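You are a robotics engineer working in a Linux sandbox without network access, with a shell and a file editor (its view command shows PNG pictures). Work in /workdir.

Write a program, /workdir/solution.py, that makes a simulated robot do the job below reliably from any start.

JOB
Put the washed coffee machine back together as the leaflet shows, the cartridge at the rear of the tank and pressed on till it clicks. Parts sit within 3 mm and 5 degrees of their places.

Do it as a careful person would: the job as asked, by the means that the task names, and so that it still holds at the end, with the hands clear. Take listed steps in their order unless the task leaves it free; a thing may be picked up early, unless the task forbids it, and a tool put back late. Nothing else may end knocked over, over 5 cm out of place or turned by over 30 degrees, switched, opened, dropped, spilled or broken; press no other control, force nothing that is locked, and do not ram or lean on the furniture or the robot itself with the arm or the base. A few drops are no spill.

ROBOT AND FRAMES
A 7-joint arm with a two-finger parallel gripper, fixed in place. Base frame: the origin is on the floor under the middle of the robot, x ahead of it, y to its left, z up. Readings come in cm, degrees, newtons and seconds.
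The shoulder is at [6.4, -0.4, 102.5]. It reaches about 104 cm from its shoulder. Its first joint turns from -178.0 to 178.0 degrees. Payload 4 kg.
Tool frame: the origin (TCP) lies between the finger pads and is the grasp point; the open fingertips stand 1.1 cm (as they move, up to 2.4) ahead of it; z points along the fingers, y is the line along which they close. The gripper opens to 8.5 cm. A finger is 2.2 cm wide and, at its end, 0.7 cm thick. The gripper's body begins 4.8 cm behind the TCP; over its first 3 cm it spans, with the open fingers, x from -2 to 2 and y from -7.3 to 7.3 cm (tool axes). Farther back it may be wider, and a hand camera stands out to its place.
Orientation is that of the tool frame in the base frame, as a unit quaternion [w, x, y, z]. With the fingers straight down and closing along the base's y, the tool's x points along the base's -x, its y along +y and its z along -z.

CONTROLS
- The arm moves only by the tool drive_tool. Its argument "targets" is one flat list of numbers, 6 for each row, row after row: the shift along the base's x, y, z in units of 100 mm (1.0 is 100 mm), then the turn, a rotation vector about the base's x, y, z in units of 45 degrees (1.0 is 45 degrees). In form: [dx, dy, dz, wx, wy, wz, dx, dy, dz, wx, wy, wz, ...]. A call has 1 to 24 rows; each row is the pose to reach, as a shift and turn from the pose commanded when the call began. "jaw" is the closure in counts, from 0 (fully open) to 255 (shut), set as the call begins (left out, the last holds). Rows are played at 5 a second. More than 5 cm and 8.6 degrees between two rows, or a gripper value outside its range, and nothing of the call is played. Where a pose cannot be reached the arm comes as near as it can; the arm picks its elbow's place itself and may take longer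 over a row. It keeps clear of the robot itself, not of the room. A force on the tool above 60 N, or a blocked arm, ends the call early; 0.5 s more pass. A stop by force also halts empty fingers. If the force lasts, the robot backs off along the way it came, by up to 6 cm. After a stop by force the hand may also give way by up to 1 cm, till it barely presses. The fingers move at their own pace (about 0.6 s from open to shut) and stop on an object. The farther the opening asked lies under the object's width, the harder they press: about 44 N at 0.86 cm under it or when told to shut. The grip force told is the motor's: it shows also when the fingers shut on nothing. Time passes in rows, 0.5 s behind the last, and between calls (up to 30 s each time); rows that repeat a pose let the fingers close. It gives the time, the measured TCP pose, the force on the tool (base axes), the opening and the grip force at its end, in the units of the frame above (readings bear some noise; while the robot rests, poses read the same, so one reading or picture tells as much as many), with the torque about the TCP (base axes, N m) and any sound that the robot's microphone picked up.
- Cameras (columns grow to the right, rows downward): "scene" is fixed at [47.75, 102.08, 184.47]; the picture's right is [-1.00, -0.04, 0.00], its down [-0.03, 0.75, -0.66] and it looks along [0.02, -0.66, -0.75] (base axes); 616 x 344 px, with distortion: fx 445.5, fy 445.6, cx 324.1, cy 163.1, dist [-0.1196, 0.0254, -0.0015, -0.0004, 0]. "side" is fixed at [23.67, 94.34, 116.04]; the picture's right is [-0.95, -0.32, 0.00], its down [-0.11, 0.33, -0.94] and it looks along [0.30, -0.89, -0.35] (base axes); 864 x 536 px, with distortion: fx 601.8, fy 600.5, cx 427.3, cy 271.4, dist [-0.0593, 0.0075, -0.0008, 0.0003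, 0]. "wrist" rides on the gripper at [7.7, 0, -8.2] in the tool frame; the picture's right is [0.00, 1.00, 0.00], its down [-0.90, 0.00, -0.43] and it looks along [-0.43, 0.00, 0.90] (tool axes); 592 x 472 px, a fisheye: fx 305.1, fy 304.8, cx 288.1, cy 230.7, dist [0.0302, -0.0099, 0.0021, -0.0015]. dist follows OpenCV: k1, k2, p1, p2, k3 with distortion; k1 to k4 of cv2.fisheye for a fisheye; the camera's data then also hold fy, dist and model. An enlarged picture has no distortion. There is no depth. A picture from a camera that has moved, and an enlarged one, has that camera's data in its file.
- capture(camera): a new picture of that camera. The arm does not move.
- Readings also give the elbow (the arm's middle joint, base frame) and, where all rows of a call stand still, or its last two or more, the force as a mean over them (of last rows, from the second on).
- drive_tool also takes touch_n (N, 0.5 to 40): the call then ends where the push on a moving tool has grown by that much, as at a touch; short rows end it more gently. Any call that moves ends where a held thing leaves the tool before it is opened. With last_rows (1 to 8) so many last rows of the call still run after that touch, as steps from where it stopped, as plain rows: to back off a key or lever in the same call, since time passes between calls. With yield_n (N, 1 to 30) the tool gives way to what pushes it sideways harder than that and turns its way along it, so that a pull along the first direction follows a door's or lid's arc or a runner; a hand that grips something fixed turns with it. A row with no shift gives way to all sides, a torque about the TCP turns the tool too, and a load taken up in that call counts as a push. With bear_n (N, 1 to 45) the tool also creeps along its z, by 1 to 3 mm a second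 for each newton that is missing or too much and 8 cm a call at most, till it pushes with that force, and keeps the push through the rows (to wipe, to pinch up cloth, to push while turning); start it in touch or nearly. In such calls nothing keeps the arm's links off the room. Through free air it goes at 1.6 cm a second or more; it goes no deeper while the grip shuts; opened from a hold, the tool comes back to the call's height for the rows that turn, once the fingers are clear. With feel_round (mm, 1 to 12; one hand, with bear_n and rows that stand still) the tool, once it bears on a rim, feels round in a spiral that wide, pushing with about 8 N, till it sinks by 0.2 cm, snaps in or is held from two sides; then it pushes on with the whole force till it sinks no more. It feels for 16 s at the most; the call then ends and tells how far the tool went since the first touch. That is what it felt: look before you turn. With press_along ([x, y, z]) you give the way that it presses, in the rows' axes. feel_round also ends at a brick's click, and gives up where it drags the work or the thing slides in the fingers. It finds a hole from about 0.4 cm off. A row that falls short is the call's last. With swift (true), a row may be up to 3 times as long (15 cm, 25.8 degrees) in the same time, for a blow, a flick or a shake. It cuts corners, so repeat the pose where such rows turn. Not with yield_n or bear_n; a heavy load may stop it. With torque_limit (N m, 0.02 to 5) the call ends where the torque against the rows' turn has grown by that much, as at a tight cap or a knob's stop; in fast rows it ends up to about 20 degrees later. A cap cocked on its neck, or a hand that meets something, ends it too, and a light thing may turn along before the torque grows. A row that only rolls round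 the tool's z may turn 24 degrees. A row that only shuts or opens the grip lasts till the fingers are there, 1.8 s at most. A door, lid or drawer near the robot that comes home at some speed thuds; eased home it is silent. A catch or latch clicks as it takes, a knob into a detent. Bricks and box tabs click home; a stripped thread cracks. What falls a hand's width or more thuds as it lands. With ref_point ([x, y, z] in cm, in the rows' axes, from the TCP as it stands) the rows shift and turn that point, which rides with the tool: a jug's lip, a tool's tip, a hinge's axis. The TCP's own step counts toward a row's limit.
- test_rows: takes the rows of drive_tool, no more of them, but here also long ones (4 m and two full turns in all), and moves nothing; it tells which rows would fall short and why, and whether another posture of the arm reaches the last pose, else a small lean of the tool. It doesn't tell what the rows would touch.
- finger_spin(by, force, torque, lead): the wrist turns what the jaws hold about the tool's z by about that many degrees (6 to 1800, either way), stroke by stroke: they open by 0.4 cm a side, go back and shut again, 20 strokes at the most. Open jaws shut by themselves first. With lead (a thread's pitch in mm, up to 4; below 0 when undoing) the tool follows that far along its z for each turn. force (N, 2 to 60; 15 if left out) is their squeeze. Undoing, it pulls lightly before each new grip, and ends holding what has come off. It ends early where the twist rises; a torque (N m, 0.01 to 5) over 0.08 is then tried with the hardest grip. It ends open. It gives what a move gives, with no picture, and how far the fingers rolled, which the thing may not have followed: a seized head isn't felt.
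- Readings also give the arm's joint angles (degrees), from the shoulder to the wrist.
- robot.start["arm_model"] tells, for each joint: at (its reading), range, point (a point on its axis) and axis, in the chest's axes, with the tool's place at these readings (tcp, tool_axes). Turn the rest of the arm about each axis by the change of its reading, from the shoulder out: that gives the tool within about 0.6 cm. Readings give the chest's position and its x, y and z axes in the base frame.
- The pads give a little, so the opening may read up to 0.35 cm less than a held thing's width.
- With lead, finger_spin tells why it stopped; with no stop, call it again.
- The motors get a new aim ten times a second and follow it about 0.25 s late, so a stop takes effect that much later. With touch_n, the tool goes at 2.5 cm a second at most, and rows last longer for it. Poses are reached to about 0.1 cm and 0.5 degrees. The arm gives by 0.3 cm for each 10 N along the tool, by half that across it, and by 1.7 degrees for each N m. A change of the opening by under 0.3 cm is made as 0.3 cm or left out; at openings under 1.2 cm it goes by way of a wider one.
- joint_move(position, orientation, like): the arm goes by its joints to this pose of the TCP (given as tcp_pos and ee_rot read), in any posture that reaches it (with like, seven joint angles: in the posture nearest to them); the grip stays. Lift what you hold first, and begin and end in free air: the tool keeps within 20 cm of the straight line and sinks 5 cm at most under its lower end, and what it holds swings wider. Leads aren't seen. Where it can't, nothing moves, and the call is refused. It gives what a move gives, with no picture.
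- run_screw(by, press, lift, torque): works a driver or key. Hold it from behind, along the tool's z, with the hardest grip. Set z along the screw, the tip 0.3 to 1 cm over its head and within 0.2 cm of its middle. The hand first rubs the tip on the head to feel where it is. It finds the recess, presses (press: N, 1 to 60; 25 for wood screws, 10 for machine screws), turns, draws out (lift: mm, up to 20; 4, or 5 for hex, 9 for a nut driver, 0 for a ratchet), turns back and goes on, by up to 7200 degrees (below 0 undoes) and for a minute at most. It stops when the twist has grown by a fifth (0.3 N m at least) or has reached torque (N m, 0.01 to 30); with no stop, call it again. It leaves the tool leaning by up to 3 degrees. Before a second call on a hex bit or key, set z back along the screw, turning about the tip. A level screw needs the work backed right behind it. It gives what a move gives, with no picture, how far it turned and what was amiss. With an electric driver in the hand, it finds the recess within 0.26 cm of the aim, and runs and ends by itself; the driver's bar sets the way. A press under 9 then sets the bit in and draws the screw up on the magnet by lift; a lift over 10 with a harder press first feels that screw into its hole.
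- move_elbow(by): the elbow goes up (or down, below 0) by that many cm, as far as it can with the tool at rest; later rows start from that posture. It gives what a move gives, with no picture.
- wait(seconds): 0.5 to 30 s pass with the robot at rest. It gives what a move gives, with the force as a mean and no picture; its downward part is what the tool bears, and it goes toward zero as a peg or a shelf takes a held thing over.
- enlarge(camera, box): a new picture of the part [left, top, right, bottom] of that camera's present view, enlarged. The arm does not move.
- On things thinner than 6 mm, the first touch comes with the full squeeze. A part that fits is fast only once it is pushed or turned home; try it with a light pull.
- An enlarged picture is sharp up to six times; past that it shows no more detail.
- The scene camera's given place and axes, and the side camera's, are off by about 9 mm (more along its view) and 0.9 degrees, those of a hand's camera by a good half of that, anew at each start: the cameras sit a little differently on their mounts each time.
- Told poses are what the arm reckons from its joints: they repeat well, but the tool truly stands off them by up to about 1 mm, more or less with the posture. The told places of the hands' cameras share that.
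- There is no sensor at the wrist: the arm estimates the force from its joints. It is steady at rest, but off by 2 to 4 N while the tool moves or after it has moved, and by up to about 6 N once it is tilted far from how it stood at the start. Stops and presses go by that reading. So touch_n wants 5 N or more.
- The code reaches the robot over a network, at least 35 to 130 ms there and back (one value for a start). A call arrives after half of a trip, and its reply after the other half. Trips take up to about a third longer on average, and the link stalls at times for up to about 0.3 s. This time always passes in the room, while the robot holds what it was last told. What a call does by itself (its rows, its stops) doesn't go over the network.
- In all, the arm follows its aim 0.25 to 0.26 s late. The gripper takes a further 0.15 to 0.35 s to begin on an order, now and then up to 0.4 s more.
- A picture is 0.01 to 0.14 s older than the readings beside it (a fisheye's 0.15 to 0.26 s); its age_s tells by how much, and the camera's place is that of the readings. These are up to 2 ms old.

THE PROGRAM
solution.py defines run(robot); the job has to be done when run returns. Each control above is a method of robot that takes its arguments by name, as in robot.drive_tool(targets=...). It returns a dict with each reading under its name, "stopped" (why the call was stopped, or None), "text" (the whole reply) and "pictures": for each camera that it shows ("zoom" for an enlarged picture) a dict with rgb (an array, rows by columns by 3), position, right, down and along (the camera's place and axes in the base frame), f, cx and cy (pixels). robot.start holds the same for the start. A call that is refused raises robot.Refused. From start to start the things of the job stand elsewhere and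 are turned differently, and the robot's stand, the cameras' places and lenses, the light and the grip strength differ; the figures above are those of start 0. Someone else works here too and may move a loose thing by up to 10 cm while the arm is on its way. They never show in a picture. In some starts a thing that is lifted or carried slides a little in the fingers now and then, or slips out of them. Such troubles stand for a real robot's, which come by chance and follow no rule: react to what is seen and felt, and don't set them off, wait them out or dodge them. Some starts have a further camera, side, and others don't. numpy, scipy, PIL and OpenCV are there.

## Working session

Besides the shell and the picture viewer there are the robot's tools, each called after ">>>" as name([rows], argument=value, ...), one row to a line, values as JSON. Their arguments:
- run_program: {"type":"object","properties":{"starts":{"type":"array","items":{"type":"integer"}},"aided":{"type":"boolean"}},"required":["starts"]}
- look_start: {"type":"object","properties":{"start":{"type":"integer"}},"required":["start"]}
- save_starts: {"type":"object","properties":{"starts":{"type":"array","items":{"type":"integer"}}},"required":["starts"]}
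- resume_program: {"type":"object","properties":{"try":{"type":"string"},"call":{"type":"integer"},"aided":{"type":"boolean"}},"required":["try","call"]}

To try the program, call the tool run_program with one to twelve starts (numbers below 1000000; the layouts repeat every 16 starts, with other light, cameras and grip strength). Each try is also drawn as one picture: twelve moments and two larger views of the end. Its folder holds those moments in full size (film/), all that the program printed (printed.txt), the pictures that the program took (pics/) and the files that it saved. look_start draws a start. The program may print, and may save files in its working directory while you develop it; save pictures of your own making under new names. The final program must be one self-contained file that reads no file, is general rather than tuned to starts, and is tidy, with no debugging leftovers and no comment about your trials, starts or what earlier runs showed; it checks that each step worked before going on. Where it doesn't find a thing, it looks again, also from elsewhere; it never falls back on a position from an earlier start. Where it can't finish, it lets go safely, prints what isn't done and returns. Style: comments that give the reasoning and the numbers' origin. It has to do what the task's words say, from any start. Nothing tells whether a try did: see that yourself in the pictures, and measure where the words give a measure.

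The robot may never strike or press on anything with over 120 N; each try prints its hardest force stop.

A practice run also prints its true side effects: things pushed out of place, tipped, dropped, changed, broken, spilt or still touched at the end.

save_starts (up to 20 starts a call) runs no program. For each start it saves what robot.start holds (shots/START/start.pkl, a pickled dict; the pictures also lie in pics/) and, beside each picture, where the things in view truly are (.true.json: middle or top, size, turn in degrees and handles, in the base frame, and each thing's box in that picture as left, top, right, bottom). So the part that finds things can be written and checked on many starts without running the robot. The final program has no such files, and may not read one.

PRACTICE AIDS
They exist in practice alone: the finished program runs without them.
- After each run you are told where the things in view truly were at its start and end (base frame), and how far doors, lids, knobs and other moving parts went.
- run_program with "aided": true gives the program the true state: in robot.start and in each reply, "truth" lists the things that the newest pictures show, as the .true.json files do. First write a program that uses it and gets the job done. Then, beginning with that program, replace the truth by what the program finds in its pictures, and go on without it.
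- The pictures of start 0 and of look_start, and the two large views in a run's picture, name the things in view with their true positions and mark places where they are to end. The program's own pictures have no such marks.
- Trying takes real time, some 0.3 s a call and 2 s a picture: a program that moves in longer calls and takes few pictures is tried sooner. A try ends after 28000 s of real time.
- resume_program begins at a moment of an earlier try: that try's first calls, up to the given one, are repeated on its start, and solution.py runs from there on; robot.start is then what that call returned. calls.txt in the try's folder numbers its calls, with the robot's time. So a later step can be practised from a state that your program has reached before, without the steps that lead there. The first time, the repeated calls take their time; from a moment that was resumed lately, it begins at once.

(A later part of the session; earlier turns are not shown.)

```bash
cd /workdir && cat src/a_geometry.py src/b_parts.py
```

```text
import collections
import contextlib
import copy
import functools
import itertools

import numpy as np
import cv2
from numpy.linalg import inv
from scipy.ndimage import gaussian_filter1d
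from scipy.spatial import ConvexHull
from scipy.spatial.transform import Rotation, Slerp

# ----------------------------------------------------------------------------------------
# Poses: 4 x 4 matrices, lengths in cm, angles in degrees.
# ----------------------------------------------------------------------------------------
X, Y, Z = np.eye(3)


def unit(v):
    v = np.asarray(v, float)
    return v / np.maximum(np.linalg.norm(v, axis=-1, keepdims=True), 1e-12)


def wrap(angle):
    return (angle + 180.0) % 360.0 - 180.0


def shift(*v):
    T = np.eye(4)
    T[:3, 3] = v[0] if len(v) == 1 else v
    return T


def turn(axis, angle):
    """Rotation about a unit axis through the origin (Rodrigues' formula)."""
    x, y, z = axis
    K = np.array([[0, -z, y], [z, 0, -x], [-y, x, 0]], float)
    a = np.radians(angle)
    T = np.eye(4)
    T[:3, :3] += np.sin(a) * K + (1 - np.cos(a)) * K @ K
    return T


def twist(v):
    """The pose given by a shift (first three numbers) and a rotation vector (last three)."""
    angle = np.linalg.norm(v[3:])
    T = turn(np.asarray(v[3:]) / angle, angle) if angle > 1e-12 else np.eye(4)
    T[:3, 3] = v[:3]
    return T


def rotvec(T):
    return Rotation.from_matrix(T[:3, :3]).as_rotvec(degrees=True)


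def frame(origin, x, y, z):
    T = shift(origin)
    T[:3, :3] = Rotation.from_matrix(np.column_stack([x, y, z])).as_matrix()
    return T


def apply(T, points):
    return np.asarray(points, float) @ T[:3, :3].T + T[:3, 3]


def heading(v):
    return np.degrees(np.arctan2(v[1], v[0]))


def angle_between(a, b):
    return np.degrees(np.arccos(np.clip(np.sum(unit(a) * unit(b), -1), -1, 1)))


# ----------------------------------------------------------------------------------------
# Solids. Each has a mesh (to predict its edges in a picture) and a distance function (to
# keep the hand off it).
# ----------------------------------------------------------------------------------------
class Box:
    """A box between the given x, y and z bounds, with edges rounded by `radius`."""

    def __init__(self, x, y, z, colour=None, radius=0.0, place=np.eye(4)):
        bounds = np.array([(-b, b) if np.isscalar(b) else b for b in (x, y, z)], float)
        self.place = place @ shift(bounds.mean(1))
        self.half = np.abs(bounds[:, 1] - bounds[:, 0]) / 2
        self.colour, self.radius = colour, radius

    def mesh(self):
        signs = np.array([(i, j, k) for i in (-1, 1) for j in (-1, 1) for k in (-1, 1)])
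        # Three steps to a quarter circle follow a rounded edge within 3 % of its radius.
        c, s = np.cos(np.pi / 6), 0.5
        ball = np.array([(1, 0, 0), (0, 1, 0), (0, 0, 1), (c, s, 0), (s, c, 0), (c, 0, s), (s, 0, c),
                         (0, c, s), (0, s, c), unit([1, 1, 1])] if self.radius else [(0, 0, 0)], float)
        corners = self.half - self.radius + self.radius * ball
        points = (signs[:, None] * corners).reshape(-1, 3)
        faces = ConvexHull(points).simplices
        a, b, c = points[faces.T]
        inward = np.sum(np.cross(b - a, c - a) * a, 1) < 0
        faces[inward] = faces[inward, ::-1]
        return apply(self.place, points), faces

    def distance(self, points):
        q = np.abs(apply(inv(self.place), points)) - self.half + self.radius
        return np.linalg.norm(np.maximum(q, 0), axis=-1) + np.minimum(q.max(-1), 0) - self.radius


class Lathe:
    """A turned shape: a closed outline of (radius, height) pairs, counter-clockwise."""

    def __init__(self, outline, colour=None, place=np.eye(4)):
        self.outline, self.colour, self.place = np.array(outline, float), colour, place

    def mesh(self, n=32):
        a = np.arange(n) * 2 * np.pi / n
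        r, z = self.outline.T[:, :, None]
        points = np.stack([r * np.cos(a), r * np.sin(a), z + 0 * a], -1).reshape(-1, 3)
        index = np.arange(len(points)).reshape(-1, n)
        index = np.where(r == 0, index[:, :1], index)
        p, q = index, np.roll(index, -1, 1)
        s, t = np.roll(p, -1, 0), np.roll(q, -1, 0)
        faces = np.concatenate([np.stack([p, q, t], -1), np.stack([p, t, s], -1)]).reshape(-1, 3)
        return apply(self.place, points), faces[np.all(faces != np.roll(faces, 1, 1), 1)]

    def distance(self, points):
        local = apply(inv(self.place), points)
        r, z = np.hypot(local[..., 0], local[..., 1]), local[..., 2]
        nearest, inside = np.full(r.shape, np.inf), np.zeros(r.shape, bool)
        for (r0, z0), (r1, z1) in zip(self.outline, np.roll(self.outline, -1, 0)):
            if r0 == r1 == 0:
                continue
            dr, dz = r1 - r0, z1 - z0
            u = np.clip(((r - r0) * dr + (z - z0) * dz) / (dr * dr + dz * dz), 0, 1)
            nearest = np.minimum(nearest, np.hypot(r - r0 - u * dr, z - z0 - u * dz))
            if dz:
                inside ^= ((z0 > z) != (z1 > z)) & (r < r0 + (z - z0) * dr / dz)
        return np.where(inside, -nearest, nearest)


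def rod(radius, z0, z1, colour=None, bevel=0.0, place=np.eye(4)):
    side = [(radius - bevel, z0), (radius, z0 + bevel), (radius, z1 - bevel), (radius - bevel, z1)]
    return Lathe([(0, z0)] + (side if bevel else side[1:3]) + [(0, z1)], colour, place)


def ring(inner, outer, z0, z1, colour=None, place=np.eye(4)):
    return Lathe([(inner, z0), (outer, z0), (outer, z1), (inner, z1)], colour, place)


def along(a, b):
    """A frame at a whose z points to b, for two points with the same y."""
    d = np.subtract(b, a)
    return shift(a) @ turn(Y, np.degrees(np.arctan2(d[0], d[2])))


def walls(x, y, z, thickness, colour=None, radius=0.0, place=np.eye(4)):
    """Four walls round a rectangle of the inner half widths x and y."""
    return ([Box(x + thickness, (s * y, s * (y + thickness)), z, colour, radius, place) for s in (-1, 1)]
            + [Box((s * x, s * (x + thickness)), y + radius, z, colour, radius, place) for s in (-1, 1)])


class Model:
    """A thing made of solids. `hull`, if given, stands for it in the distance function."""

    def __init__(self, solids, hull=None):
        self.hull = hull or solids
        points, faces, colours, count = [], [], [], 0
        for solid in solids:
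            p, f = solid.mesh()
            points.append(p)
            faces.append(f + count)
            colours += [solid.colour] * len(f)
            count += len(p)
        self.points, self.faces = np.concatenate(points), np.concatenate(faces)
        self.colours = np.array(colours)
        a, b, c = self.points[self.faces.T]
        self.normals = unit(np.cross(b - a, c - a))
        self.areas = np.linalg.norm(np.cross(b - a, c - a), axis=1) / 2
        outer = self.points if hull is None else np.concatenate([solid.mesh()[0] for solid in hull])
        low, high = outer.min(0), outer.max(0)
        self.middle, self.half = (low + high) / 2, (high - low) / 2
        self.reach = np.linalg.norm(self.points - self.middle, axis=1).max()
        # Every edge of a closed mesh occurs twice, so sorting pairs up its two faces.
        pairs = np.sort(np.stack([self.faces, np.roll(self.faces, -1, 1)], -1).reshape(-1, 2), 1)
        order = np.lexsort(pairs.T)
        edges, sides = pairs[order[::2]], (order // 3).reshape(-1, 2)
        bend = np.sum(self.normals[sides[:, 0]] * self.normals[sides[:, 1]], 1)
        self.edges, self.sides = edges[bend < 0.9999], sides[bend < 0.9999]
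        self.sharp = bend[bend < 0.9999] < np.cos(np.radians(40))

    def distance(self, points):
        return np.min([solid.distance(points) for solid in self.hull], 0)

    def surface(self, count):
        """Points spread evenly over the surface, and the faces they lie on."""
        face = np.searchsorted(np.cumsum(self.areas), (np.arange(count) + 0.5) / count * self.areas.sum())
        # Multiples of two irrational numbers fill a triangle more evenly than random ones.
        u = np.arange(count)[:, None] * [0.7548777, 0.5698403] % 1
        u = np.where(u.sum(1, keepdims=True) > 1, 1 - u, u)
        a, b, c = self.points[self.faces[face].T]
        return a + u[:, :1] * (b - a) + u[:, 1:] * (c - a), face

    def facing(self, eye):
        return np.sum(self.normals * (eye - self.points[self.faces[:, 0]]), 1) > 0

    def hides(self, eye, points, slack=0.03):
        """Which points lie behind this thing by more than the slack, seen from the eye."""
        rays = points - eye
        length = np.linalg.norm(rays, axis=1)
        u = np.clip(rays @ (self.middle - eye) / length ** 2, 0, 1)
        near = np.linalg.norm(eye + u[:, None] * rays - self.middle, axis=1) < self.reach
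        out = np.zeros(len(points), bool)
        if near.any():
            # Written in a triangle's three corner rays, a ray that passes through it has three
            # positive weights, and their sum is its length in units of the way to the triangle.
            corners = self.points[self.faces[self.facing(eye)]] - eye
            corners = corners[np.abs(np.linalg.det(corners)) > 1e-9]
            inverse = np.linalg.inv(corners).transpose(2, 1, 0).astype(np.float32)
            w = [rays[near].astype(np.float32) @ m for m in inverse]
            out[near] = np.any((w[0] > 0) & (w[1] > 0) & (w[2] > 0)
                               & (w[0] + w[1] + w[2] > 1 + slack / length[near, None]), 1)
        return out

    def contour(self, eye, spacing):
        """Points on the outlines and sharp edges seen from the eye. With each come the edge's
        direction, the way across it that leads off its visible face, and that face."""
        front = self.facing(eye)[self.sides]
        drawn = np.flatnonzero((front[:, 0] != front[:, 1]) | (self.sharp & front.all(1)))
        a, b = self.points[self.edges[drawn].T]
        # Edges are measured as the eye sees them, so those seen end-on get few points.
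        length = np.linalg.norm(np.cross(b - a, unit((a + b) / 2 - eye)), axis=1)
        ends = np.cumsum(length)
        s = np.arange(spacing / 2, ends[-1], spacing)
        k = np.searchsorted(ends, s)
        u = 1 - (ends[k] - s) / length[k]
        points, tangent, edge = a[k] + u[:, None] * (b - a)[k], unit(b - a)[k], drawn[k]
        face = self.sides[edge, np.where(front[edge, 0], 0, 1)]
        out = unit(np.cross(tangent, points - eye))
        out *= np.sign(np.sum(out * (points - self.points[self.faces[face]].mean(1)), 1))[:, None]
        seen = ~self.hides(eye, points + 0.01 * out)
        return dict(points=points[seen], tangent=tangent[seen], out=out[seen], face=face[seen],
                    outline=~front[edge[seen]].all(1), edge=edge[seen], u=u[seen])
from a_geometry import *


# ----------------------------------------------------------------------------------------
# The parts. All sizes were measured by laying these shapes over close-up pictures, to about
# half a millimetre. A part's z runs up from its underside as it sits in the machine. The
# machine's x runs from its tower to its hot plate; its front, with the switch, faces -y.
# ----------------------------------------------------------------------------------------
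class Site:
    """A place to grip: the point between the pads, the line along which they close and the
    width there. `cost` is what it is worse by than the part's best site."""

    def __init__(self, point, across, width, cost=0.0):
        self.point, self.across, self.width, self.cost = np.array(point, float), unit(across), width, cost


class Part:
    """A model with what is needed to find, hold and fit it.

    downs:   roughly the directions (own axes) on which it can rest, the usual one first
    steady:  on how many of those it may be set down
    turns:   in how many turns about its z it is the same; 0 for a round part
    seat:    its place in the machine's frame
    carrier: the thing that it has to fit closely there
    depth:   how far it has to come straight down onto its seat
    rim:     how high over its seat it stops if it misses that
    fall:    how far it may slide by itself, if the hand has no room to go along
    play:    how far it can shift (cm), lean and turn (degrees) in its seat
    mark:    for a part whose ends look much alike, the colour that tells them apart
    """

    def __init__(self, solids, hull=None, downs=(-Z,), steady=1, turns=1, seat=(0, 0, 0), carrier='machine',
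                 depth=0.0, rim=None, fall=0.0, play=(0.1, 1, 1.5), mark=None, sites=()):
        self.model, self.turns, self.play, self.mark, self.sites = Model(solids, hull), turns, play, mark, sites
        self.seat, self.carrier, self.steady = shift(seat), carrier, steady
        self.depth, self.rim, self.fall = depth, rim or depth, fall
        self.rests = [self.rest(unit(down)) for down in downs]

    def rest(self, down):
        """Its pose on the face of its convex hull that is nearest to `down`, centred on the origin."""
        normals = ConvexHull(self.model.points).equations[:, :3]
        down = normals[np.argmax(normals @ down)]
        axis = np.cross(down, -Z)
        pose = turn(unit(axis) if np.linalg.norm(axis) > 1e-6 else X, angle_between(down, -Z))
        points = apply(pose, self.model.points)
        middle = (points.min(0) + points.max(0)) / 2
        return shift(-middle[0], -middle[1], -points[:, 2].min()) @ pose

    def likenesses(self):
        """The turns about its z that leave it the same; every 15 degrees for a round part."""
        return np.array([turn(Z, a) for a in np.linspace(0, 360, self.turns or 24, endpoint=False)])


def radial(angle):
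    return turn(Z, angle)[:3, 0]


TOWER, POST, PLATE = shift(-8.5, 0, 0), shift(-3, 0, 0), shift(5, 0, 0)
SCOOP_SOCKET = shift(-2.2, -5.2, 0)
BOWL = shift(0, 0, 7.7) @ turn(X, 90)
JUG_HANDLE = [(4.2, 0, 7.3), (6.6, 0, 7.31), (7.6, 0, 6.6), (7.69, 0, 5.5), (7.41, 0, 2.0)]
# The holes of the drying block. The tube's, once it is free, takes the scoop's handle with room to spare.
BLOCK_HOLES = {'pipe': shift(-7, 0, 0.4), 'tube': shift(0, 0, 0.4), 'scoop': shift(0, 0, 0.4)}
BLOCK_DEPTH = 2.8
# The leaflet is an A3 sheet that leans back, printed with five by three frames.
SHEET = shift(0, -7.5, 0.45) @ turn(X, 60)

PARTS = {
    'machine': Part([
        Box(12.5, 7, (0.25, 2.65), 'dark', 0.45),
        Box(3.6, 6.2, (2.25, 11), 'steel', 0.4, TOWER),
        *walls(3.0, 5.6, (11, 11.88), 0.5, 'dark', 0.15, TOWER),
        Box((-4.9, -1.4), 2.4, (2.25, 14), 'dark', 0.2),
        Box(0.7, 1.5, (13.6, 17), 'steel', 0.2, POST),
        ring(4.75, 5.3, 2.65, 3.1, 'dark', PLATE),
        Lathe([(0.46, 2.65), (0.9, 2.65), (0.9, 5.55), (0.55, 5.55), (0.46, 5.46)], 'dark', SCOOP_SOCKET),
        Box((-10, -7.8), (-7.4, -6.9), (0.7, 1.7), 'red', 0.1)]),
    'block': Part([
        Box(9.5, 3, (0, 0.42), 'white'), Box(9.5, 2, (0.3, 3.2), 'white')], turns=2),
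    'leaflet': Part(
        [Box((x - 4, x + 4), (y + 0.05, y + 8.67), (-0.1, 0), 'paper', 0, SHEET)
         for x in np.arange(-2, 3) * 8.1 for y in 0.75 + np.arange(3) * 8.72]
        + [Box(21, (0, 29.7), (-0.4, -0.05), 'paper', 0, SHEET)],
        hull=[Box(21, (-0.5, 29.7), (-1, 0.5), place=SHEET), Box(21, (0, 11), (0, 13))], downs=()),

    'tank': Part(
        [*walls(2.65, 5.25, (0, 10), 0.25, 'teal', 0.12), Box(2.7, 5.3, (0.01, 0.35), 'teal'),
         Lathe([(0.65, 0.35), (1.05, 0.35), (1.05, 2.5), (0.8, 2.5), (0.65, 2.35)], 'dark'),
         rod(0.6, 0.35, 1.2, 'white', 0.12, shift(0, 3.2, 0))],
        downs=(-Z, X, -X, Y, -Y, Z), seat=(-8.5, 0, 11), depth=0.9, play=(0.1, 0, 1), mark='white',
        sites=[Site((0, 0, 9.2), X, 5.8)]
        + [Site((0, y, z), X, 5.8, 1.0) for y in (-3.5, 3.5) for z in (9.2, 5, 1.5)]
        + [Site((0, y, 9.2), Y, 0.25, 2.5) for y in (-5.375, 5.375)]
        + [Site((x, 0, 9.2), X, 0.25, 2.5) for x in (-2.775, 2.775)]),
    'cartridge': Part(
        [rod(1.3, 0, 5.17, 'white', 0.19), rod(0.65, 5.0, 8.7, 'blue', 0.1)],
        downs=(X, -Z), steady=2, turns=0, seat=(-8.5, 3.2, 11.35), carrier='tank', depth=9.7, play=(0.03, 5, 0),
        sites=[Site((0, 0, 8.1), Y, 1.3), Site((0, 0, 6.8), Y, 1.3, 0.5),
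               Site((0, 0, 4.2), Y, 2.6), Site((0, 0, 2.8), Y, 2.6)]),
    'pipe': Part(
        [rod(0.6, 0, 11.7, 'steel', 0.15)],
        downs=(X,), turns=0, seat=(-8.5, 0, 11.35), carrier='tank', depth=9.7, rim=2.15, play=(0.05, 3, 0),
        sites=[Site((0, 0, 11), Y, 1.2), Site((0, 0, 8.5), Y, 1.2, 0.5), Site((0, 0, 6), Y, 1.2, 0.5)]),
    'tank lid': Part(
        [Box(2.9, 5.5, (0.55, 0.83), 'dark'), Box(2.52, 5.13, (0, 0.55), 'dark'),
         ring(0.73, 1.0, 0.55, 0.831, 'dark')]
        + [Box(0.58, (s * 2.23, s * 4.58), (0.6, 2.44), 'dark', 0.16) for s in (-1, 1)],
        downs=(-Z, Z, (0.57, 0, 0.82)), turns=2, seat=(-8.5, 0, 20.45), carrier='tank', depth=2.7, rim=0.55,
        play=(0.13, 0, 1.5),
        sites=[Site((0, 3.4, 2.0), X, 1.16), Site((0, 3.4, 2.0), Y, 2.35, 1.0),
               Site((0, 3.5, 0.69), X, 5.8, 3.0)]),
    'jug': Part(
        [Lathe([(0, 0), (4.6, 0), (4.6, 5.16), (3.7, 7.15), (0, 7.15)], 'glass'),
         ring(3.63, 3.73, 7.19, 7.96, 'dark'), Box((3.7, 4.28), 0.58, (6.84, 7.87), 'dark')]
        + [rod(0.58, 0, np.linalg.norm(np.subtract(b, a)), 'dark', 0, along(a, b))
           for a, b in zip(JUG_HANDLE, JUG_HANDLE[1:])],
        downs=(-Z, Z, (0.52, 0.85, 0), (0.52, -0.85, 0)), seat=(5, 0, 2.65), depth=1.0, rim=0.45,
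        play=(0.15, 0, 5),
        sites=[Site((0, 0, 7.65), radial(a), 7.46, abs(a - 90) / 100) for a in range(30, 151, 15)]
        + [Site((6.9, 0, 6.9), Y, 1.16, 3.0), Site((7.6, 0, 4), Y, 1.16, 3.0)]),
    'jug lid': Part(
        [Lathe([(0.56, 0), (3.09, 0), (3.09, 0.75), (3.8, 0.75), (3.8, 1.1), (1.6, 1.1), (1.6, 2.2),
                (0.72, 2.2), (0.56, 2.04)], 'dark')],
        downs=(-Z, Z, (0.45, 0, 0.89)), turns=0, seat=(5, 0, 9.9), depth=0.8, play=(0.4, 0, 0),
        sites=[Site((0, 0, 1.9), Y, 3.2), Site((0, 0, 0.92), Y, 7.6, 3.0), Site((3.0, 0, 0.55), Z, 1.1, 3.0)]),
    'tube': Part(
        [rod(0.49, 0, 7.56, 'red', 0.1),
         Lathe([(0.39, 7.56), (1.1, 7.56), (1.1, 8.5), (0.7, 8.5), (0.39, 8.23)], 'red')],
        downs=((1, 0, -0.08), Z), turns=0, seat=(5, 0, 4.55), carrier='jug lid', depth=7.6, fall=1.0,
        sites=[Site((0, 0, 8.3), Y, 2.2), Site((0, 0, 5.2), Y, 0.98, 0.5)]),
    'bracket': Part(
        [*walls(0.74, 1.55, (0, 2.78), 0.37, 'dark'), Box((1.1, 4.5), 1.57, (0, 0.79), 'dark'),
         Lathe([(3.11, 0), (4.3, 0), (4.3, 0.79), (3.23, 0.79), (3.11, 0.67)], 'dark', shift(8, 0, 0))],
        downs=(-Z, (0.18, 0, 1), (-0.3, 1, 0), (-0.3, -1, 0)), seat=(-3, 0, 14), depth=3.0,
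        sites=[Site((0, 0, 2.1), Y, 3.84), Site((0, 0, 2.1), X, 2.22, 0.5), Site((2.6, 0, 0.55), Y, 3.14, 1.5)]
        + [Site((8, 0, 0.55) + 3.7 * radial(a), radial(a), 1.3, 3.0) for a in range(-135, 136, 45)]
        + [Site((8, 0, 0.4) + 3.7 * radial(a), Z, 0.79, 3.0) for a in (-90, 0, 90)]),
    # The bracket sags by a degree on its post, so what it carries sits 0.13 cm low.
    'basket': Part(
        [Lathe([(0, 0), (2.79, 0), (3.02, 1.42), (3.73, 1.42), (4.51, 6), (4.21, 6), (3.46, 1.7),
                (2.7, 1.7), (2.7, 0.41), (0, 0.41)], 'brown')],
        downs=(-Z, Z, (1, 0, -0.17)), turns=0, seat=(5, 0, 13.27), carrier='bracket', depth=1.6,
        # Flat pads on the curved wall stand 0.15 cm wider than it is thick.
        sites=[Site((4.2, 0, 5.5), (0.986, 0, -0.168), 0.45), Site((0, 0, 0.8), Y, 5.85, 2.0)]),
    'mesh': Part(
        [Lathe([(0, 0), (2.2, 0), (3.54, 4.31), (3.7, 4.31), (3.7, 4.61), (3.45, 4.61), (2.1, 0.22),
                (0, 0.22)], 'gold'),
         rod(0.29, 0.2, 3.1, 'dark'), rod(0.7, 3.02, 4.72, 'dark', 0.1)],
        downs=(-Z, Z, (1, 0, -0.35)), turns=0, seat=(5, 0, 13.67), carrier='basket', depth=5.7, rim=1.3,
        sites=[Site((0, 0, 4.3), Y, 1.4), Site((0, 0, 4.46), Y, 7.4, 2.0),
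               Site((3.35, 0, 4.2), (0.955, 0, -0.297), 0.5, 3.0)]),
    'basket lid': Part(
        [Lathe([(0.7, 0), (3.9, 0), (3.9, 0.59), (4.6, 0.59), (4.6, 0.8), (1.18, 0.88), (1.18, 3.7),
                (0.83, 3.7), (0.7, 3.57)], 'dark')],
        downs=(-Z, (0.64, 0, 0.77), Z), turns=0, seat=(5, 0, 18.68), depth=0.7, rim=0.6, play=(0.3, 1, 0),
        sites=[Site((0, 0, 3.1), Y, 2.36), Site((3.6, 0, 0.4), Z, 0.8, 3.0)]),
    # The scoop stands on the tip of its handle with the bowl open to the front.
    'scoop': Part(
        [rod(0.4, 0, 6.56, 'white', 0.1), Lathe([(0, -0.9), (1.1, -0.9), (1.6, 0.9), (0, 0.9)], 'white', BOWL)],
        downs=(-Y, Y, (1, 0.28, -0.16), (-1, 0.28, -0.16)), steady=2, seat=(-2.2, -5.2, 2.65), depth=3.0, fall=2.0,
        play=(0.06, 3, 8),
        sites=[Site((0, 0, 8.75), Y, 1.8)]
        + [Site((0, 0, z), across, 0.8, 0.5 + (z < 3)) for z in (1.0, 2.0, 3.0, 3.8, 4.6) for across in (X, Y)]),
    'outlet arm': Part(
        [Box((-1.03, 14.56), 1.0, (1.18, 2.4), 'steel', 0.25), ring(0.65, 1.07, 0, 1.18, 'dark'),
         Lathe([(0, 0), (0.52, 0), (0.52, 0.57), (1.06, 0.57), (1.06, 1.18), (0, 1.18)], 'red', shift(13.5, 0, 0))],
        downs=(-Z, Z, Y, -Y), seat=(-8.5, 0, 21.9), carrier='pipe', depth=1.3, mark='red',
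        sites=[Site((x, 0, 2.0), Y, 2.2, abs(x - 6.75) / 6) for x in (2.5, 6.75, 11)]
        + [Site((6.75, 0, 1.79), Z, 1.22, 1.0)]),
}
PARTS['leaflet'].rests = [np.eye(4)]

# The leaflet's steps. Its last picture shows both the scoop and the outlet arm.
ORDER = ['tank', 'cartridge', 'pipe', 'tank lid', 'jug', 'jug lid', 'tube', 'bracket', 'basket', 'mesh',
         'basket lid', 'scoop', 'outlet arm']

# The table's top is 120 x 70 cm. Its frame lies in the middle of the top, y away from the robot.
TABLE_HALF = np.array([60.0, 35.0])
TABLE_HEIGHT = 74.0
TABLE_TOP = Model([Box(*TABLE_HALF, (-0.01, 0))])


# ----------------------------------------------------------------------------------------
# The hand, in the tool's frame: the gripper's linkage, its body, the camera and the wrist.
# ----------------------------------------------------------------------------------------
FULL_OPENING = 8.5


def fingertip(opening):
    """How far the fingertips stand ahead of the TCP: they swing on links of 5.75 cm."""
    return np.sqrt(5.75 ** 2 - (opening / 2 - 0.57) ** 2) - 3.3


def hand_solids(opening):
    half, tip, share = opening / 2, fingertip(opening), opening / FULL_OPENING
    knuckle, heel = (half + 0.75, tip - 4.45), (half + 2.55, tip - 5.1)
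    elbow = (5.55 + 0.9 * share, -6.4 - 2.4 * share)

    def link(a, b, length, width, thickness):
        place = shift(0, *np.add(a, b) / 2) @ turn(X, np.degrees(np.arctan2(a[0] - b[0], b[1] - a[1])))
        return Box(width, thickness, length / 2 + thickness, place=place)

    finger = [Box(1.1, (half, half + 0.7), (tip - 3.75, tip)),
              Box(1.1, (half + 0.4, half + 1.3), (tip - 4.2, tip - 0.65)),
              link(knuckle, heel, 1.9, 1.5, 0.65), link((1.32, -7.75), knuckle, 5.75, 1.95, 0.65),
              link(heel, elbow, 4.6, 1.5, 0.8), link(elbow, (3.06, -8.35), 3.2, 1.5, 0.9)]
    other = [Box(*box.half, place=turn(Z, 180) @ box.place) for box in finger]
    return finger + other + [Box(2.0, 2.2, (-8.9, -4.9)), Box((-5.3, -3), 1.6, (-12, -8)),
                             Box((3, 9.8), 1.3, (-11.6, -8.2)), Box((3, 7.7), 4.6, (-16.2, -13.6))]


@functools.lru_cache(maxsize=None)
def finger_model(opening):
    """The fingers, which hide things from the wrist camera."""
    return Model(hand_solids(opening)[:12])


@functools.lru_cache(maxsize=None)
def hand_balls(opening):
    """Balls (x, y, z, radius) that fill the hand and the wrist, for quick tests against things."""
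    half, tip = opening / 2, fingertip(opening)
    # Balls leave corners out, so those of the fingertips are added as points.
    balls = [(x, s * y, tip, 0) for x in (-1.1, 1.1) for y in (half + 0.1, half + 0.7) for s in (-1, 1)]
    for box in hand_solids(opening):
        radius = box.half.min()
        spans = [np.linspace(-h, h, 1 + int(np.ceil(h / radius - 1e-6))) for h in box.half - radius]
        centres = apply(box.place, np.stack(np.meshgrid(*spans), -1).reshape(-1, 3))
        # The larger bodies are known less exactly than the fingers and get some room to spare.
        balls += [(*centre, radius + 0.3 * (radius > 1)) for centre in centres]
    balls += [(0, 0, -11.2, 4.3)] + [(0, 0, z, 4.8) for z in np.arange(-14.5, -33, -4)]
    return np.array(balls)
```

```bash
cd /workdir && cat src/c_vision.py
```

```text
from b_parts import *


# ----------------------------------------------------------------------------------------
# Pictures.
# ----------------------------------------------------------------------------------------
def camera_pose(picture):
    return frame(picture['position'], picture['right'], picture['down'], picture['along'])


def lens_pixels(picture, points):
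    """Where points, given in the camera's frame, fall in a picture that has lens distortion."""
    matrix = np.array([[picture['f'], 0, picture['cx']], [0, picture['fy'], picture['cy']], [0, 0, 1]])
    project = cv2.fisheye.projectPoints if picture['model'] == 'fisheye' else cv2.projectPoints
    points = np.ascontiguousarray(points, float).reshape(-1, 1, 3)
    return project(points, np.zeros(3), np.zeros(3), matrix, np.array(picture['dist'], float))[0][:, 0]


def sample(image, uv):
    """The image's values at the pixel positions in an array of rows by columns by 2."""
    uv = uv.astype(np.float32)
    return cv2.remap(image, uv[..., 0], uv[..., 1], cv2.INTER_LINEAR, borderMode=cv2.BORDER_REPLICATE)


def tones(rgb):
    """Log brightness, redness and blueness. A change of light or exposure only shifts these."""
    r, g, b = np.moveaxis(np.log(cv2.GaussianBlur(rgb.astype(np.float32), (0, 0), 1.0) + 8), -1, 0)
    return np.stack([(r + g + b) / 3, r - g, b - g], -1)


# How much the bare table varies in those three within a picture.
TABLE_SPREAD = np.array([0.22, 0.025, 0.035], np.float32)


def table_likeness(tone, table):
    return np.exp(-0.5 * np.sum(((tone - table) / TABLE_SPREAD) ** 2, -1))


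def table_tone(tone):
    """The commonest of the light ones among these tones: the floor and most parts are darker."""
    tone = tone[::len(tone) // 600 + 1]
    tone = tone[tone[:, 0] > np.percentile(tone[:, 0], 85) - 0.5]
    like = table_likeness(tone[:, None], tone)
    weights = like[like.sum(1).argmax()]
    return weights @ tone / weights.sum()


def find_table(pictures, hand):
    """The table's frame: the rectangle of its size that covers most of what has its colour.
    That is the commonest light colour within reach, on the side where the hand starts."""
    span = np.arange(-170, 171.0)
    x, y = np.meshgrid(span, span)
    ground = np.stack([x, y, np.full_like(x, TABLE_HEIGHT)], -1)
    in_reach = (np.abs(np.hypot(x, y) - 70) < 25) & (np.abs(wrap(heading((x, y)) - heading(hand))) < 50)
    evidence = np.zeros(x.shape, np.float32)
    for picture in pictures:
        local = apply(inv(camera_pose(picture)), ground)
        uv = lens_pixels(picture, local).reshape(*x.shape, 2)
        seen = (local[..., 2] > 0.6 * np.linalg.norm(local, axis=-1)) & np.all(
            (uv > 0) & (uv < picture['rgb'].shape[1::-1]), -1)
        tone = sample(tones(picture['rgb']), uv)
        # Things hide parts of the table, so another colour tells less than its own does.
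        evidence += seen * (table_likeness(tone, table_tone(tone[seen & in_reach])) - 0.15)
    best = (-np.inf, None)
    for yaw in range(0, 180, 2):
        turned = cv2.getRotationMatrix2D((170, 170), yaw, 1)
        cover = cv2.blur(cv2.warpAffine(evidence, turned, x.shape), tuple(2 * TABLE_HALF.astype(int) + 1))
        _, score, _, spot = cv2.minMaxLoc(cover)
        if score > best[0]:
            middle = cv2.invertAffineTransform(turned) @ [*spot, 1] - 170
            best = (score, shift(*middle, TABLE_HEIGHT) @ turn(Z, yaw))
    table = best[1]
    return table if table[:2, 1] @ table[:2, 3] > 0 else table @ turn(Z, 180)


class Camera:
    """The wrist camera. `mount` is how it truly sits against its told pose; see `fit`."""

    def __init__(self, robot, tool, table):
        self.robot, self.lens, self.table = robot, robot.start['pictures']['wrist'], table
        self.on_tool = inv(tool) @ camera_pose(self.lens)
        self.mount = np.eye(4)

    def view(self, tool, opening, middle, radius):
        """An enlarged picture of the ball round `middle`, as far as the camera sees it."""
        local = apply(inv(tool @ self.on_tool), middle)
        size = np.array(self.lens['rgb'].shape[1::-1])
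        half = np.clip(self.lens['f'] * np.arctan2(radius, np.linalg.norm(local)), 45, size[1] / 2 - 1)
        centre = np.clip(lens_pixels(self.lens, local)[0], half, size - half)
        box = [int(v) for v in (*(centre - half), *(centre + half))]
        picture = self.robot.enlarge(camera='wrist', box=box)['pictures']['zoom']
        return View(picture, self, tool, opening)


class View:
    """A picture without distortion, with the pose and opening that the hand had."""

    def __init__(self, picture, camera, tool, opening):
        self.rgb, self.camera, self.tool, self.maps = picture['rgb'], camera, tool, {}
        # The camera's told place is off against the TCP's by a millimetre or two that doesn't turn
        # with the hand, so it is reckoned from the TCP.
        self.told, self.f = camera_pose(picture), picture['f']
        self.told[:3, 3] = apply(tool, camera.on_tool[:3, 3])
        self.centre = np.array([picture['cx'], picture['cy']])
        self.size = np.array(self.rgb.shape[1::-1])
        self.fingers = finger_model(round(opening, 1))

    @property
    def pose(self):
        return self.told @ self.camera.mount

    def light(self):
        """Log brightness makes edges in shade and in light alike; the offset holds the grain down."""
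        return np.log(self.rgb.astype(np.float32) / 255 + 0.12)

    def tone(self):
        """The picture's tones less those of the table in it."""
        tone = tones(self.rgb)
        uv = np.stack(np.meshgrid(*[np.arange(4, size, 8) for size in self.size]), -1).reshape(-1, 2)
        table = self.camera.table
        spots = apply(inv(table), self.point_at(uv, table[2, 3]))
        uv = uv[np.all(np.abs(spots[:, :2]) < TABLE_HALF, 1)] if np.mean(np.abs(spots[:, :2]) < TABLE_HALF) > 0.6 else uv
        return tone - table_tone(tone[uv[:, 1], uv[:, 0]]).astype(np.float32)

    def point_at(self, uv, height):
        """Where the rays through these pixels reach that height."""
        pose = self.pose
        rays = (uv - self.centre) / self.f @ pose[:3, :2].T + pose[:3, 2]
        return pose[:3, 3] + rays * (height - pose[2, 3]) / np.minimum(rays[..., 2:], -1e-3)

    def nears(self, body, more=0.0):
        """Whether the ball round a body, made larger by `more`, reaches into the picture."""
        middle = apply(body[1], body[0].middle)
        scale = self.scale(middle)
        off = np.abs(self.pixels(middle) - self.size / 2) - self.size / 2
        return scale < self.f / 3 and off.max() < (body[0].reach + more) * scale

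    def pixels(self, points):
        local = apply(inv(self.pose), points)
        return local[..., :2] / np.maximum(local[..., 2:], 1e-3) * self.f + self.centre

    def scale(self, point):
        """Pixels to a centimetre at that point."""
        return self.f / max(apply(inv(self.pose), point)[2], 1e-3)

    def shows(self, points, bodies=()):
        """Which points are in the picture, and behind neither a finger nor a body (model, pose)."""
        uv = self.pixels(points)
        seen = np.all((uv > 3) & (uv < self.size - 4), 1)
        for model, pose in [(self.fingers, self.tool), *bodies]:
            back = inv(pose)
            seen[seen] = ~model.hides(apply(back, self.pose[:3, 3]), apply(back, points[seen]))
        return seen

    def edges(self, body, others):
        """The body's visible edges, a point every 5 pixels: points and directions in its own frame."""
        model, pose = body
        middle = apply(pose, model.middle)
        contour = model.contour(apply(inv(pose), self.pose[:3, 3]), max(5 / self.scale(middle), model.reach / 60))
        seen = self.shows(apply(pose, contour['points']), [other for other in others if other is not body])
        return {key: value[seen] for key, value in contour.items()}

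    def steps_across(self, uv, normals, reach):
        """The six strongest steps in colour along each normal: where (pixels), and how clear (0 to 1)."""
        offsets = np.arange(-reach, reach + 1.0)
        lines = uv[:, None] + offsets[:, None] * normals[:, None]
        beside = normals[:, None, ::-1] * [-1, 1]
        profile = sum(sample(self.light, lines + k * beside) for k in range(-2, 3)) / 5
        slope = np.linalg.norm(gaussian_filter1d(profile, 0.9, axis=1, order=1), axis=2)
        a, b, c = slope[:, :-2], slope[:, 1:-1], slope[:, 2:]
        peaks = np.where((b > a) & (b >= c), b, 0)
        places = offsets[1:-1] + np.clip(0.5 * (a - c) / np.minimum(a - 2 * b + c, -1e-9), -0.5, 0.5)
        best = np.argsort(-peaks, 1)[:, :6]
        return np.take_along_axis(places, best, 1), np.take_along_axis(peaks, best, 1)


# ----------------------------------------------------------------------------------------
# Fitting a model's edges to pictures.
# ----------------------------------------------------------------------------------------
# The slope of log brightness, per pixel, at which an edge counts half: twice that of the grain.
FAINT_EDGE = 0.03
# A thing that is there has 0.6 to 0.9 of its edges borne out, a wrong guess mostly under 0.45.
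GOOD, SURE, SEEN = 0.68, 0.58, 0.45


class Guess:
    """Bodies (model, pose) that move as one, and how far they may be off: `give` holds cm and
    degrees along and about the axes of the frame `about`. `fit` corrects the poses, and sets
    `support` to the share of their edges that the pictures bear out."""

    def __init__(self, bodies, give, about):
        self.bodies, self.give, self.about = list(bodies), np.array(give, float), about
        self.motion, self.support, self.count = np.eye(4), 0.0, 0

    @property
    def pose(self):
        return self.bodies[0][1]

    def move(self, motion):
        self.bodies = [(model, motion @ pose) for model, pose in self.bodies]
        self.about, self.motion = motion @ self.about, motion @ self.motion


def fit(views, guesses, others, spread=0.5, calibrate=False):
    """Moves the guesses till their edges lie on those in the pictures; `others` may hide them.
    `spread` is how far from its model edge a picture edge is looked for at first (cm). With
    `calibrate`, which takes views from several sides, the camera's mount and the height that
    all the guesses stand at are corrected too."""
    camera = views[0].camera
    # The mount is said to be off by about 0.5 cm and 0.5 degrees.
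    give = np.concatenate([guess.give for guess in guesses] + [calibrate * np.r_[[0.6] * 6, 2.0]])
    weights, total = 1 / np.maximum(give, 1e-4) ** 2, np.zeros(len(give))
    for step, width in enumerate(np.geomspace(spread, 0.04, 4 + int(4 * spread ** 0.5 * (1 + calibrate)))):
        if step % 2 == 0:
            bodies = [body for guess in guesses for body in guess.bodies] + others
            edges = [(view, g, b, view.edges(body, bodies)) for view in views
                     for g, guess in enumerate(guesses) for b, body in enumerate(guess.bodies) if view.nears(body)]
        rows = []
        for view, g, b, edge in edges:
            if len(edge['points']) > 3:
                own, common, *found = edge_rows(view, guesses[g].bodies[b][1], edge, guesses[g].about, width)
                slopes = np.zeros((len(own), len(give)))
                slopes[:, 6 * g:6 * g + 6], slopes[:, -7:] = own, common
                rows.append((slopes, *found, np.full(len(own), g)))
        if not rows:
            return
        slopes, offsets, strength, widths, owner = (np.concatenate(column) for column in zip(*rows))
        clear = strength ** 2 / (strength ** 2 + FAINT_EDGE ** 2)
        change = np.zeros(len(give))
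        for _ in range(4):
            # Each point weighs the steps near it, strong ones more, against having no edge at all.
            nearness = np.exp(-0.5 * ((offsets - (slopes @ change)[:, None]) / widths[:, None]) ** 2)
            belief = clear * (1 + np.minimum(strength / 0.1, 2)) * nearness
            belief /= belief.sum(1, keepdims=True) + 0.15
            # Neighbouring points share their errors, so ten of them count as one.
            weighted = slopes.T / widths ** 2 / 10
            change = np.linalg.solve(weighted * belief.sum(1) @ slopes + np.diag(weights),
                                     weighted @ np.sum(belief * offsets, 1) - weights * total)
        total += change
        borne_out = np.max(clear * nearness ** 0.5, 1)
        for g, guess in enumerate(guesses):
            guess.move(shift(0, 0, change[-1]) @ guess.about @ twist(change[6 * g:6 * g + 6]) @ inv(guess.about))
            guess.count = np.sum(owner == g)
            # A few points prove little: ten without an edge are counted in.
            guess.support = borne_out[owner == g].sum() / (guess.count + 10)
        if calibrate:
            camera.mount = camera.mount @ twist(change[-7:-1])


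def refine(views, guess, others, spread):
    """The best of several fits of a guess. The first keeps to the nearest edges, as a wide search
    may slide onto a neighbouring line; the others have to do clearly better. While the fit is
    poor, more are begun to either side along each way that the guess may give."""
    steps = [sign * 1.5 * guess.give * axis for axis in np.eye(6)[guess.give > 0.1] for sign in (-1, 1)]
    best = None
    for count, (step, width) in enumerate([(np.zeros(6), 0.12), (np.zeros(6), spread)] + [(s, 0.25) for s in steps]):
        if count > 1 and best.support > GOOD:
            break
        trial = copy.copy(guess)
        trial.move(guess.about @ twist(step) @ inv(guess.about))
        fit(views, [trial], others, width)
        if best is None or trial.support > best.support + 0.03:
            best = trial
    return best


def edge_rows(view, pose, edge, about, width):
    """For each edge point: how it moves across its edge with its body's pose, and with the mount
    and the height; the steps found across it (cm), their strengths, and the width they count in."""
    points = apply(pose, edge['points'])
    uv = view.pixels(points)
    tangent = unit(view.pixels(points + 0.01 * edge['tangent'] @ pose[:3, :3].T) - uv)
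    normals = tangent[:, ::-1] * [-1, 1]
    local = apply(inv(view.pose), points)
    scale = view.f / local[:, 2]
    offsets, strength = view.steps_across(uv, normals, min(int(3 * width * scale.mean()) + 4, 120))
    across = np.column_stack([normals, -np.sum(normals * local[:, :2], 1) / local[:, 2]])
    turned = across @ (inv(about) @ view.pose)[:3, :3].T
    own = np.hstack([turned, np.radians(np.cross(apply(inv(about), points), turned))])
    common = np.column_stack([-across, -np.radians(np.cross(local, across)), across @ view.pose[2, :3]])
    return own, common, offsets / scale[:, None], strength, np.maximum(width, 1 / scale)


# ----------------------------------------------------------------------------------------
# Searching pictures for a part.
# ----------------------------------------------------------------------------------------
# The parts' colours as ranges of the three tones less the table's, from pictures in varied light.
COLOURS = {
    'dark': [(-9, -0.6), (-0.09, 0.02), (-0.02, 0.2)],
    'brown': [(-9, -0.5), (0.08, 0.55), (-0.4, 0.02)],
    'gold': [(-9, 9), (0.05, 0.7), (-9, -0.45)],
    'red': [(-1.5, 9), (0.22, 9), (-0.15, 0.15)],
    'blue': [(-1.5, 9), (-9, -0.16), (0.2, 9)],
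    'teal': [(-1.1, -0.3), (-0.25, -0.06), (0.03, 0.2)],
    'glass': [(-0.7, -0.1), (-0.14, -0.03), (0.0, 0.08)],
    'steel': [(-0.9, 9), (-0.06, 0.005), (0.025, 0.13)],
    'white': [(-0.7, 9), (-0.035, 0.005), (0.025, 0.08)],
    'paper': [(-1.5, 9), (-0.06, 0.03), (0.025, 0.13)],
}
DIRECTIONS = 8
# A search covers tiles of this many cells to either side; a cell is a 22nd of the part's reach.
TILE = 20


def colour_match(tone, colour):
    """1 inside the colour's ranges, falling to 0 a little outside them."""
    low, high = np.array(COLOURS[colour], np.float32).T
    outside = np.maximum(low - tone, tone - high) / np.array([0.25, 0.03, 0.02], np.float32)
    return np.clip(1 - outside.max(-1), 0, 1)


def colour_support(views, body, others):
    """The share of the body's visible surface that has its colour in the pictures."""
    model, pose = body
    points, face = model.surface(300)
    points, matches = apply(pose, points), [np.zeros(3)]
    for view in filter(lambda view: view.nears(body), views):
        seen = model.facing(apply(inv(pose), view.pose[:3, 3]))[face]
        seen[seen] = view.shows(points[seen], [body, *others])
        tone = sample(view.tone, view.pixels(points)[None])[0]
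        matches += [colour_match(tone[seen & (model.colours[face] == colour)], colour)
                    for colour in set(model.colours)]
    return float(np.concatenate(matches).mean())


def feature_maps(view, level):
    """The picture, shrunk by 2 ** (level / 2), as maps of how well each spot suits an edge of
    each direction, each colour, and the lack of each colour (0 to 100)."""
    if level not in view.maps:
        size = tuple(np.round(view.size / 2 ** (level / 2)).astype(int))
        light = cv2.resize(view.light, size, interpolation=cv2.INTER_AREA)
        gx, gy = (cv2.Sobel(light, cv2.CV_32F, *order) / 8 for order in ((1, 0), (0, 1)))
        power = np.sum(gx ** 2 + gy ** 2, -1)
        maps = []
        for angle in np.arange(DIRECTIONS) * np.pi / DIRECTIONS:
            share = np.sum((gx * np.cos(angle) + gy * np.sin(angle)) ** 2, -1) / (power + 1e-9)
            edge = cv2.dilate(share ** 3 * power / (power + (1.5 * FAINT_EDGE) ** 2), np.ones((3, 3)))
            # Where there are edges all round, as in print, one more means little.
            maps.append(edge - 0.5 * cv2.blur(edge, (15, 15)))
        tone = cv2.resize(view.tone, size, interpolation=cv2.INTER_AREA)
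        colours = [colour_match(tone, colour) for colour in COLOURS]
        maps = (100 * np.clip(maps + colours + [1 - colour for colour in colours], 0, 1)).astype(np.uint8)
        view.maps[level] = np.pad(maps, ((0, 0), (2 * TILE + 1,) * 2, (2 * TILE + 1,) * 2), constant_values=20)
    return view.maps[level]


@functools.lru_cache(maxsize=None)
def template(model, direction):
    """A model as seen from a direction: 64 edge points, their directions, and 48 points for
    colour with their maps' numbers, the last 16 of them just outside the outline."""
    eye = model.middle + 6 * model.reach * unit(direction)
    contour = model.contour(eye, model.reach / 25)
    points, face = model.surface(400)
    seen = model.facing(eye)[face] & ~model.hides(eye, points)
    beside = contour['points'] + contour['out'] * model.reach / 8
    free = ~model.hides(eye, beside + model.reach * unit(beside - eye) * 2)

    def evenly(among, count):
        return np.flatnonzero(among)[np.linspace(0, np.sum(among) - 1, count).astype(int)]

    edge, inside, outside = evenly(np.ones(len(free)), 64), evenly(seen, 32), evenly(free, 16)
    maps = [DIRECTIONS + list(COLOURS).index(model.colours[f]) for f in np.r_[face[inside], contour['face'][outside]]]
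    return (contour['points'][edge], contour['tangent'][edge], np.concatenate([points[inside], beside[outside]]),
            np.array(maps) + len(COLOURS) * (np.arange(48) >= 32))


def match_tile(view, model, poses, cell):
    """Slides the pictures of a model at these poses over a tile. Returns the best score and pose."""
    middle = apply(poses[0], model.middle)
    level = max(0, round(2 * np.log2(cell * view.scale(middle))))
    maps, zoom = feature_maps(view, level), 2 ** (level / 2)
    sights = np.einsum('nji,j->ni', poses[:, :3, :3], unit(view.pose[:3, 3] - middle))
    points, tangents, spots, spot_maps = (np.array(column) for column in zip(
        *[template(model, tuple(np.round(3 * sight))) for sight in sights]))

    def pixels(local):
        return view.pixels(local @ poses[:, :3, :3].transpose(0, 2, 1) + poses[:, None, :3, 3])

    run = pixels(points + 0.01 * tangents) - pixels(points)
    edge_maps = np.round(np.arctan2(run[..., 0], -run[..., 1]) / np.pi * DIRECTIONS).astype(int) % DIRECTIONS
    windows = np.lib.stride_tricks.sliding_window_view(maps, (2 * TILE + 1,) * 2, axis=(1, 2))
    corner = np.round((pixels(np.concatenate([points, spots], 1)) + 0.5) / zoom + TILE + 0.5).astype(int)
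    corner = np.clip(corner, 0, np.array(windows.shape[2:0:-1]) - 1)
    scores = windows[np.hstack([edge_maps, spot_maps]), corner[..., 1], corner[..., 0]].sum(1, dtype=np.uint16)
    best, row, column = np.unravel_index(scores.argmax(), scores.shape)
    found = view.point_at(view.pixels(middle) + zoom * (np.array([column, row]) - TILE), middle[2])
    return scores.max() / 100 / corner.shape[1], shift(found - middle) @ poses[best]


def search(views, part, rests, around, radius, table):
    """Rough poses of a part resting on the table within the radius, the best first."""
    model = part.model
    cell = max(model.reach / 22, 0.17)
    pitch = 1.8 * TILE * cell
    span = np.arange(-np.ceil(radius / pitch - 0.5), np.ceil(radius / pitch - 0.5) + 1) * pitch
    found = []
    for rest in rests:
        # Turning an upright part by a turn that leaves it the same shows nothing new.
        turns = part.turns if abs(rest[2, 2]) > 0.99 else 1
        turned = np.array([turn(Z, yaw) @ rest for yaw in (np.arange(0, 360 / turns, 7.5) if turns else [0])])
        for x, y in itertools.product(span, span):
            spot = apply(inv(table), around)[:2] + (x, y)
            if np.hypot(x, y) < radius + pitch / 2 and np.all(np.abs(spot) < TABLE_HALF + pitch / 4):
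                poses = shift(apply(table, (*spot, 0))) @ turned
                middle = apply(poses[0], model.middle)
                found += [match_tile(view, model, poses, cell) for view in views
                          if view.nears((model, poses[0]), pitch / 2 - model.reach)
                          and view.scale(middle) * cell > 0.7]
    return [pose for _, pose in sorted(found, key=lambda match: -match[0])]
```

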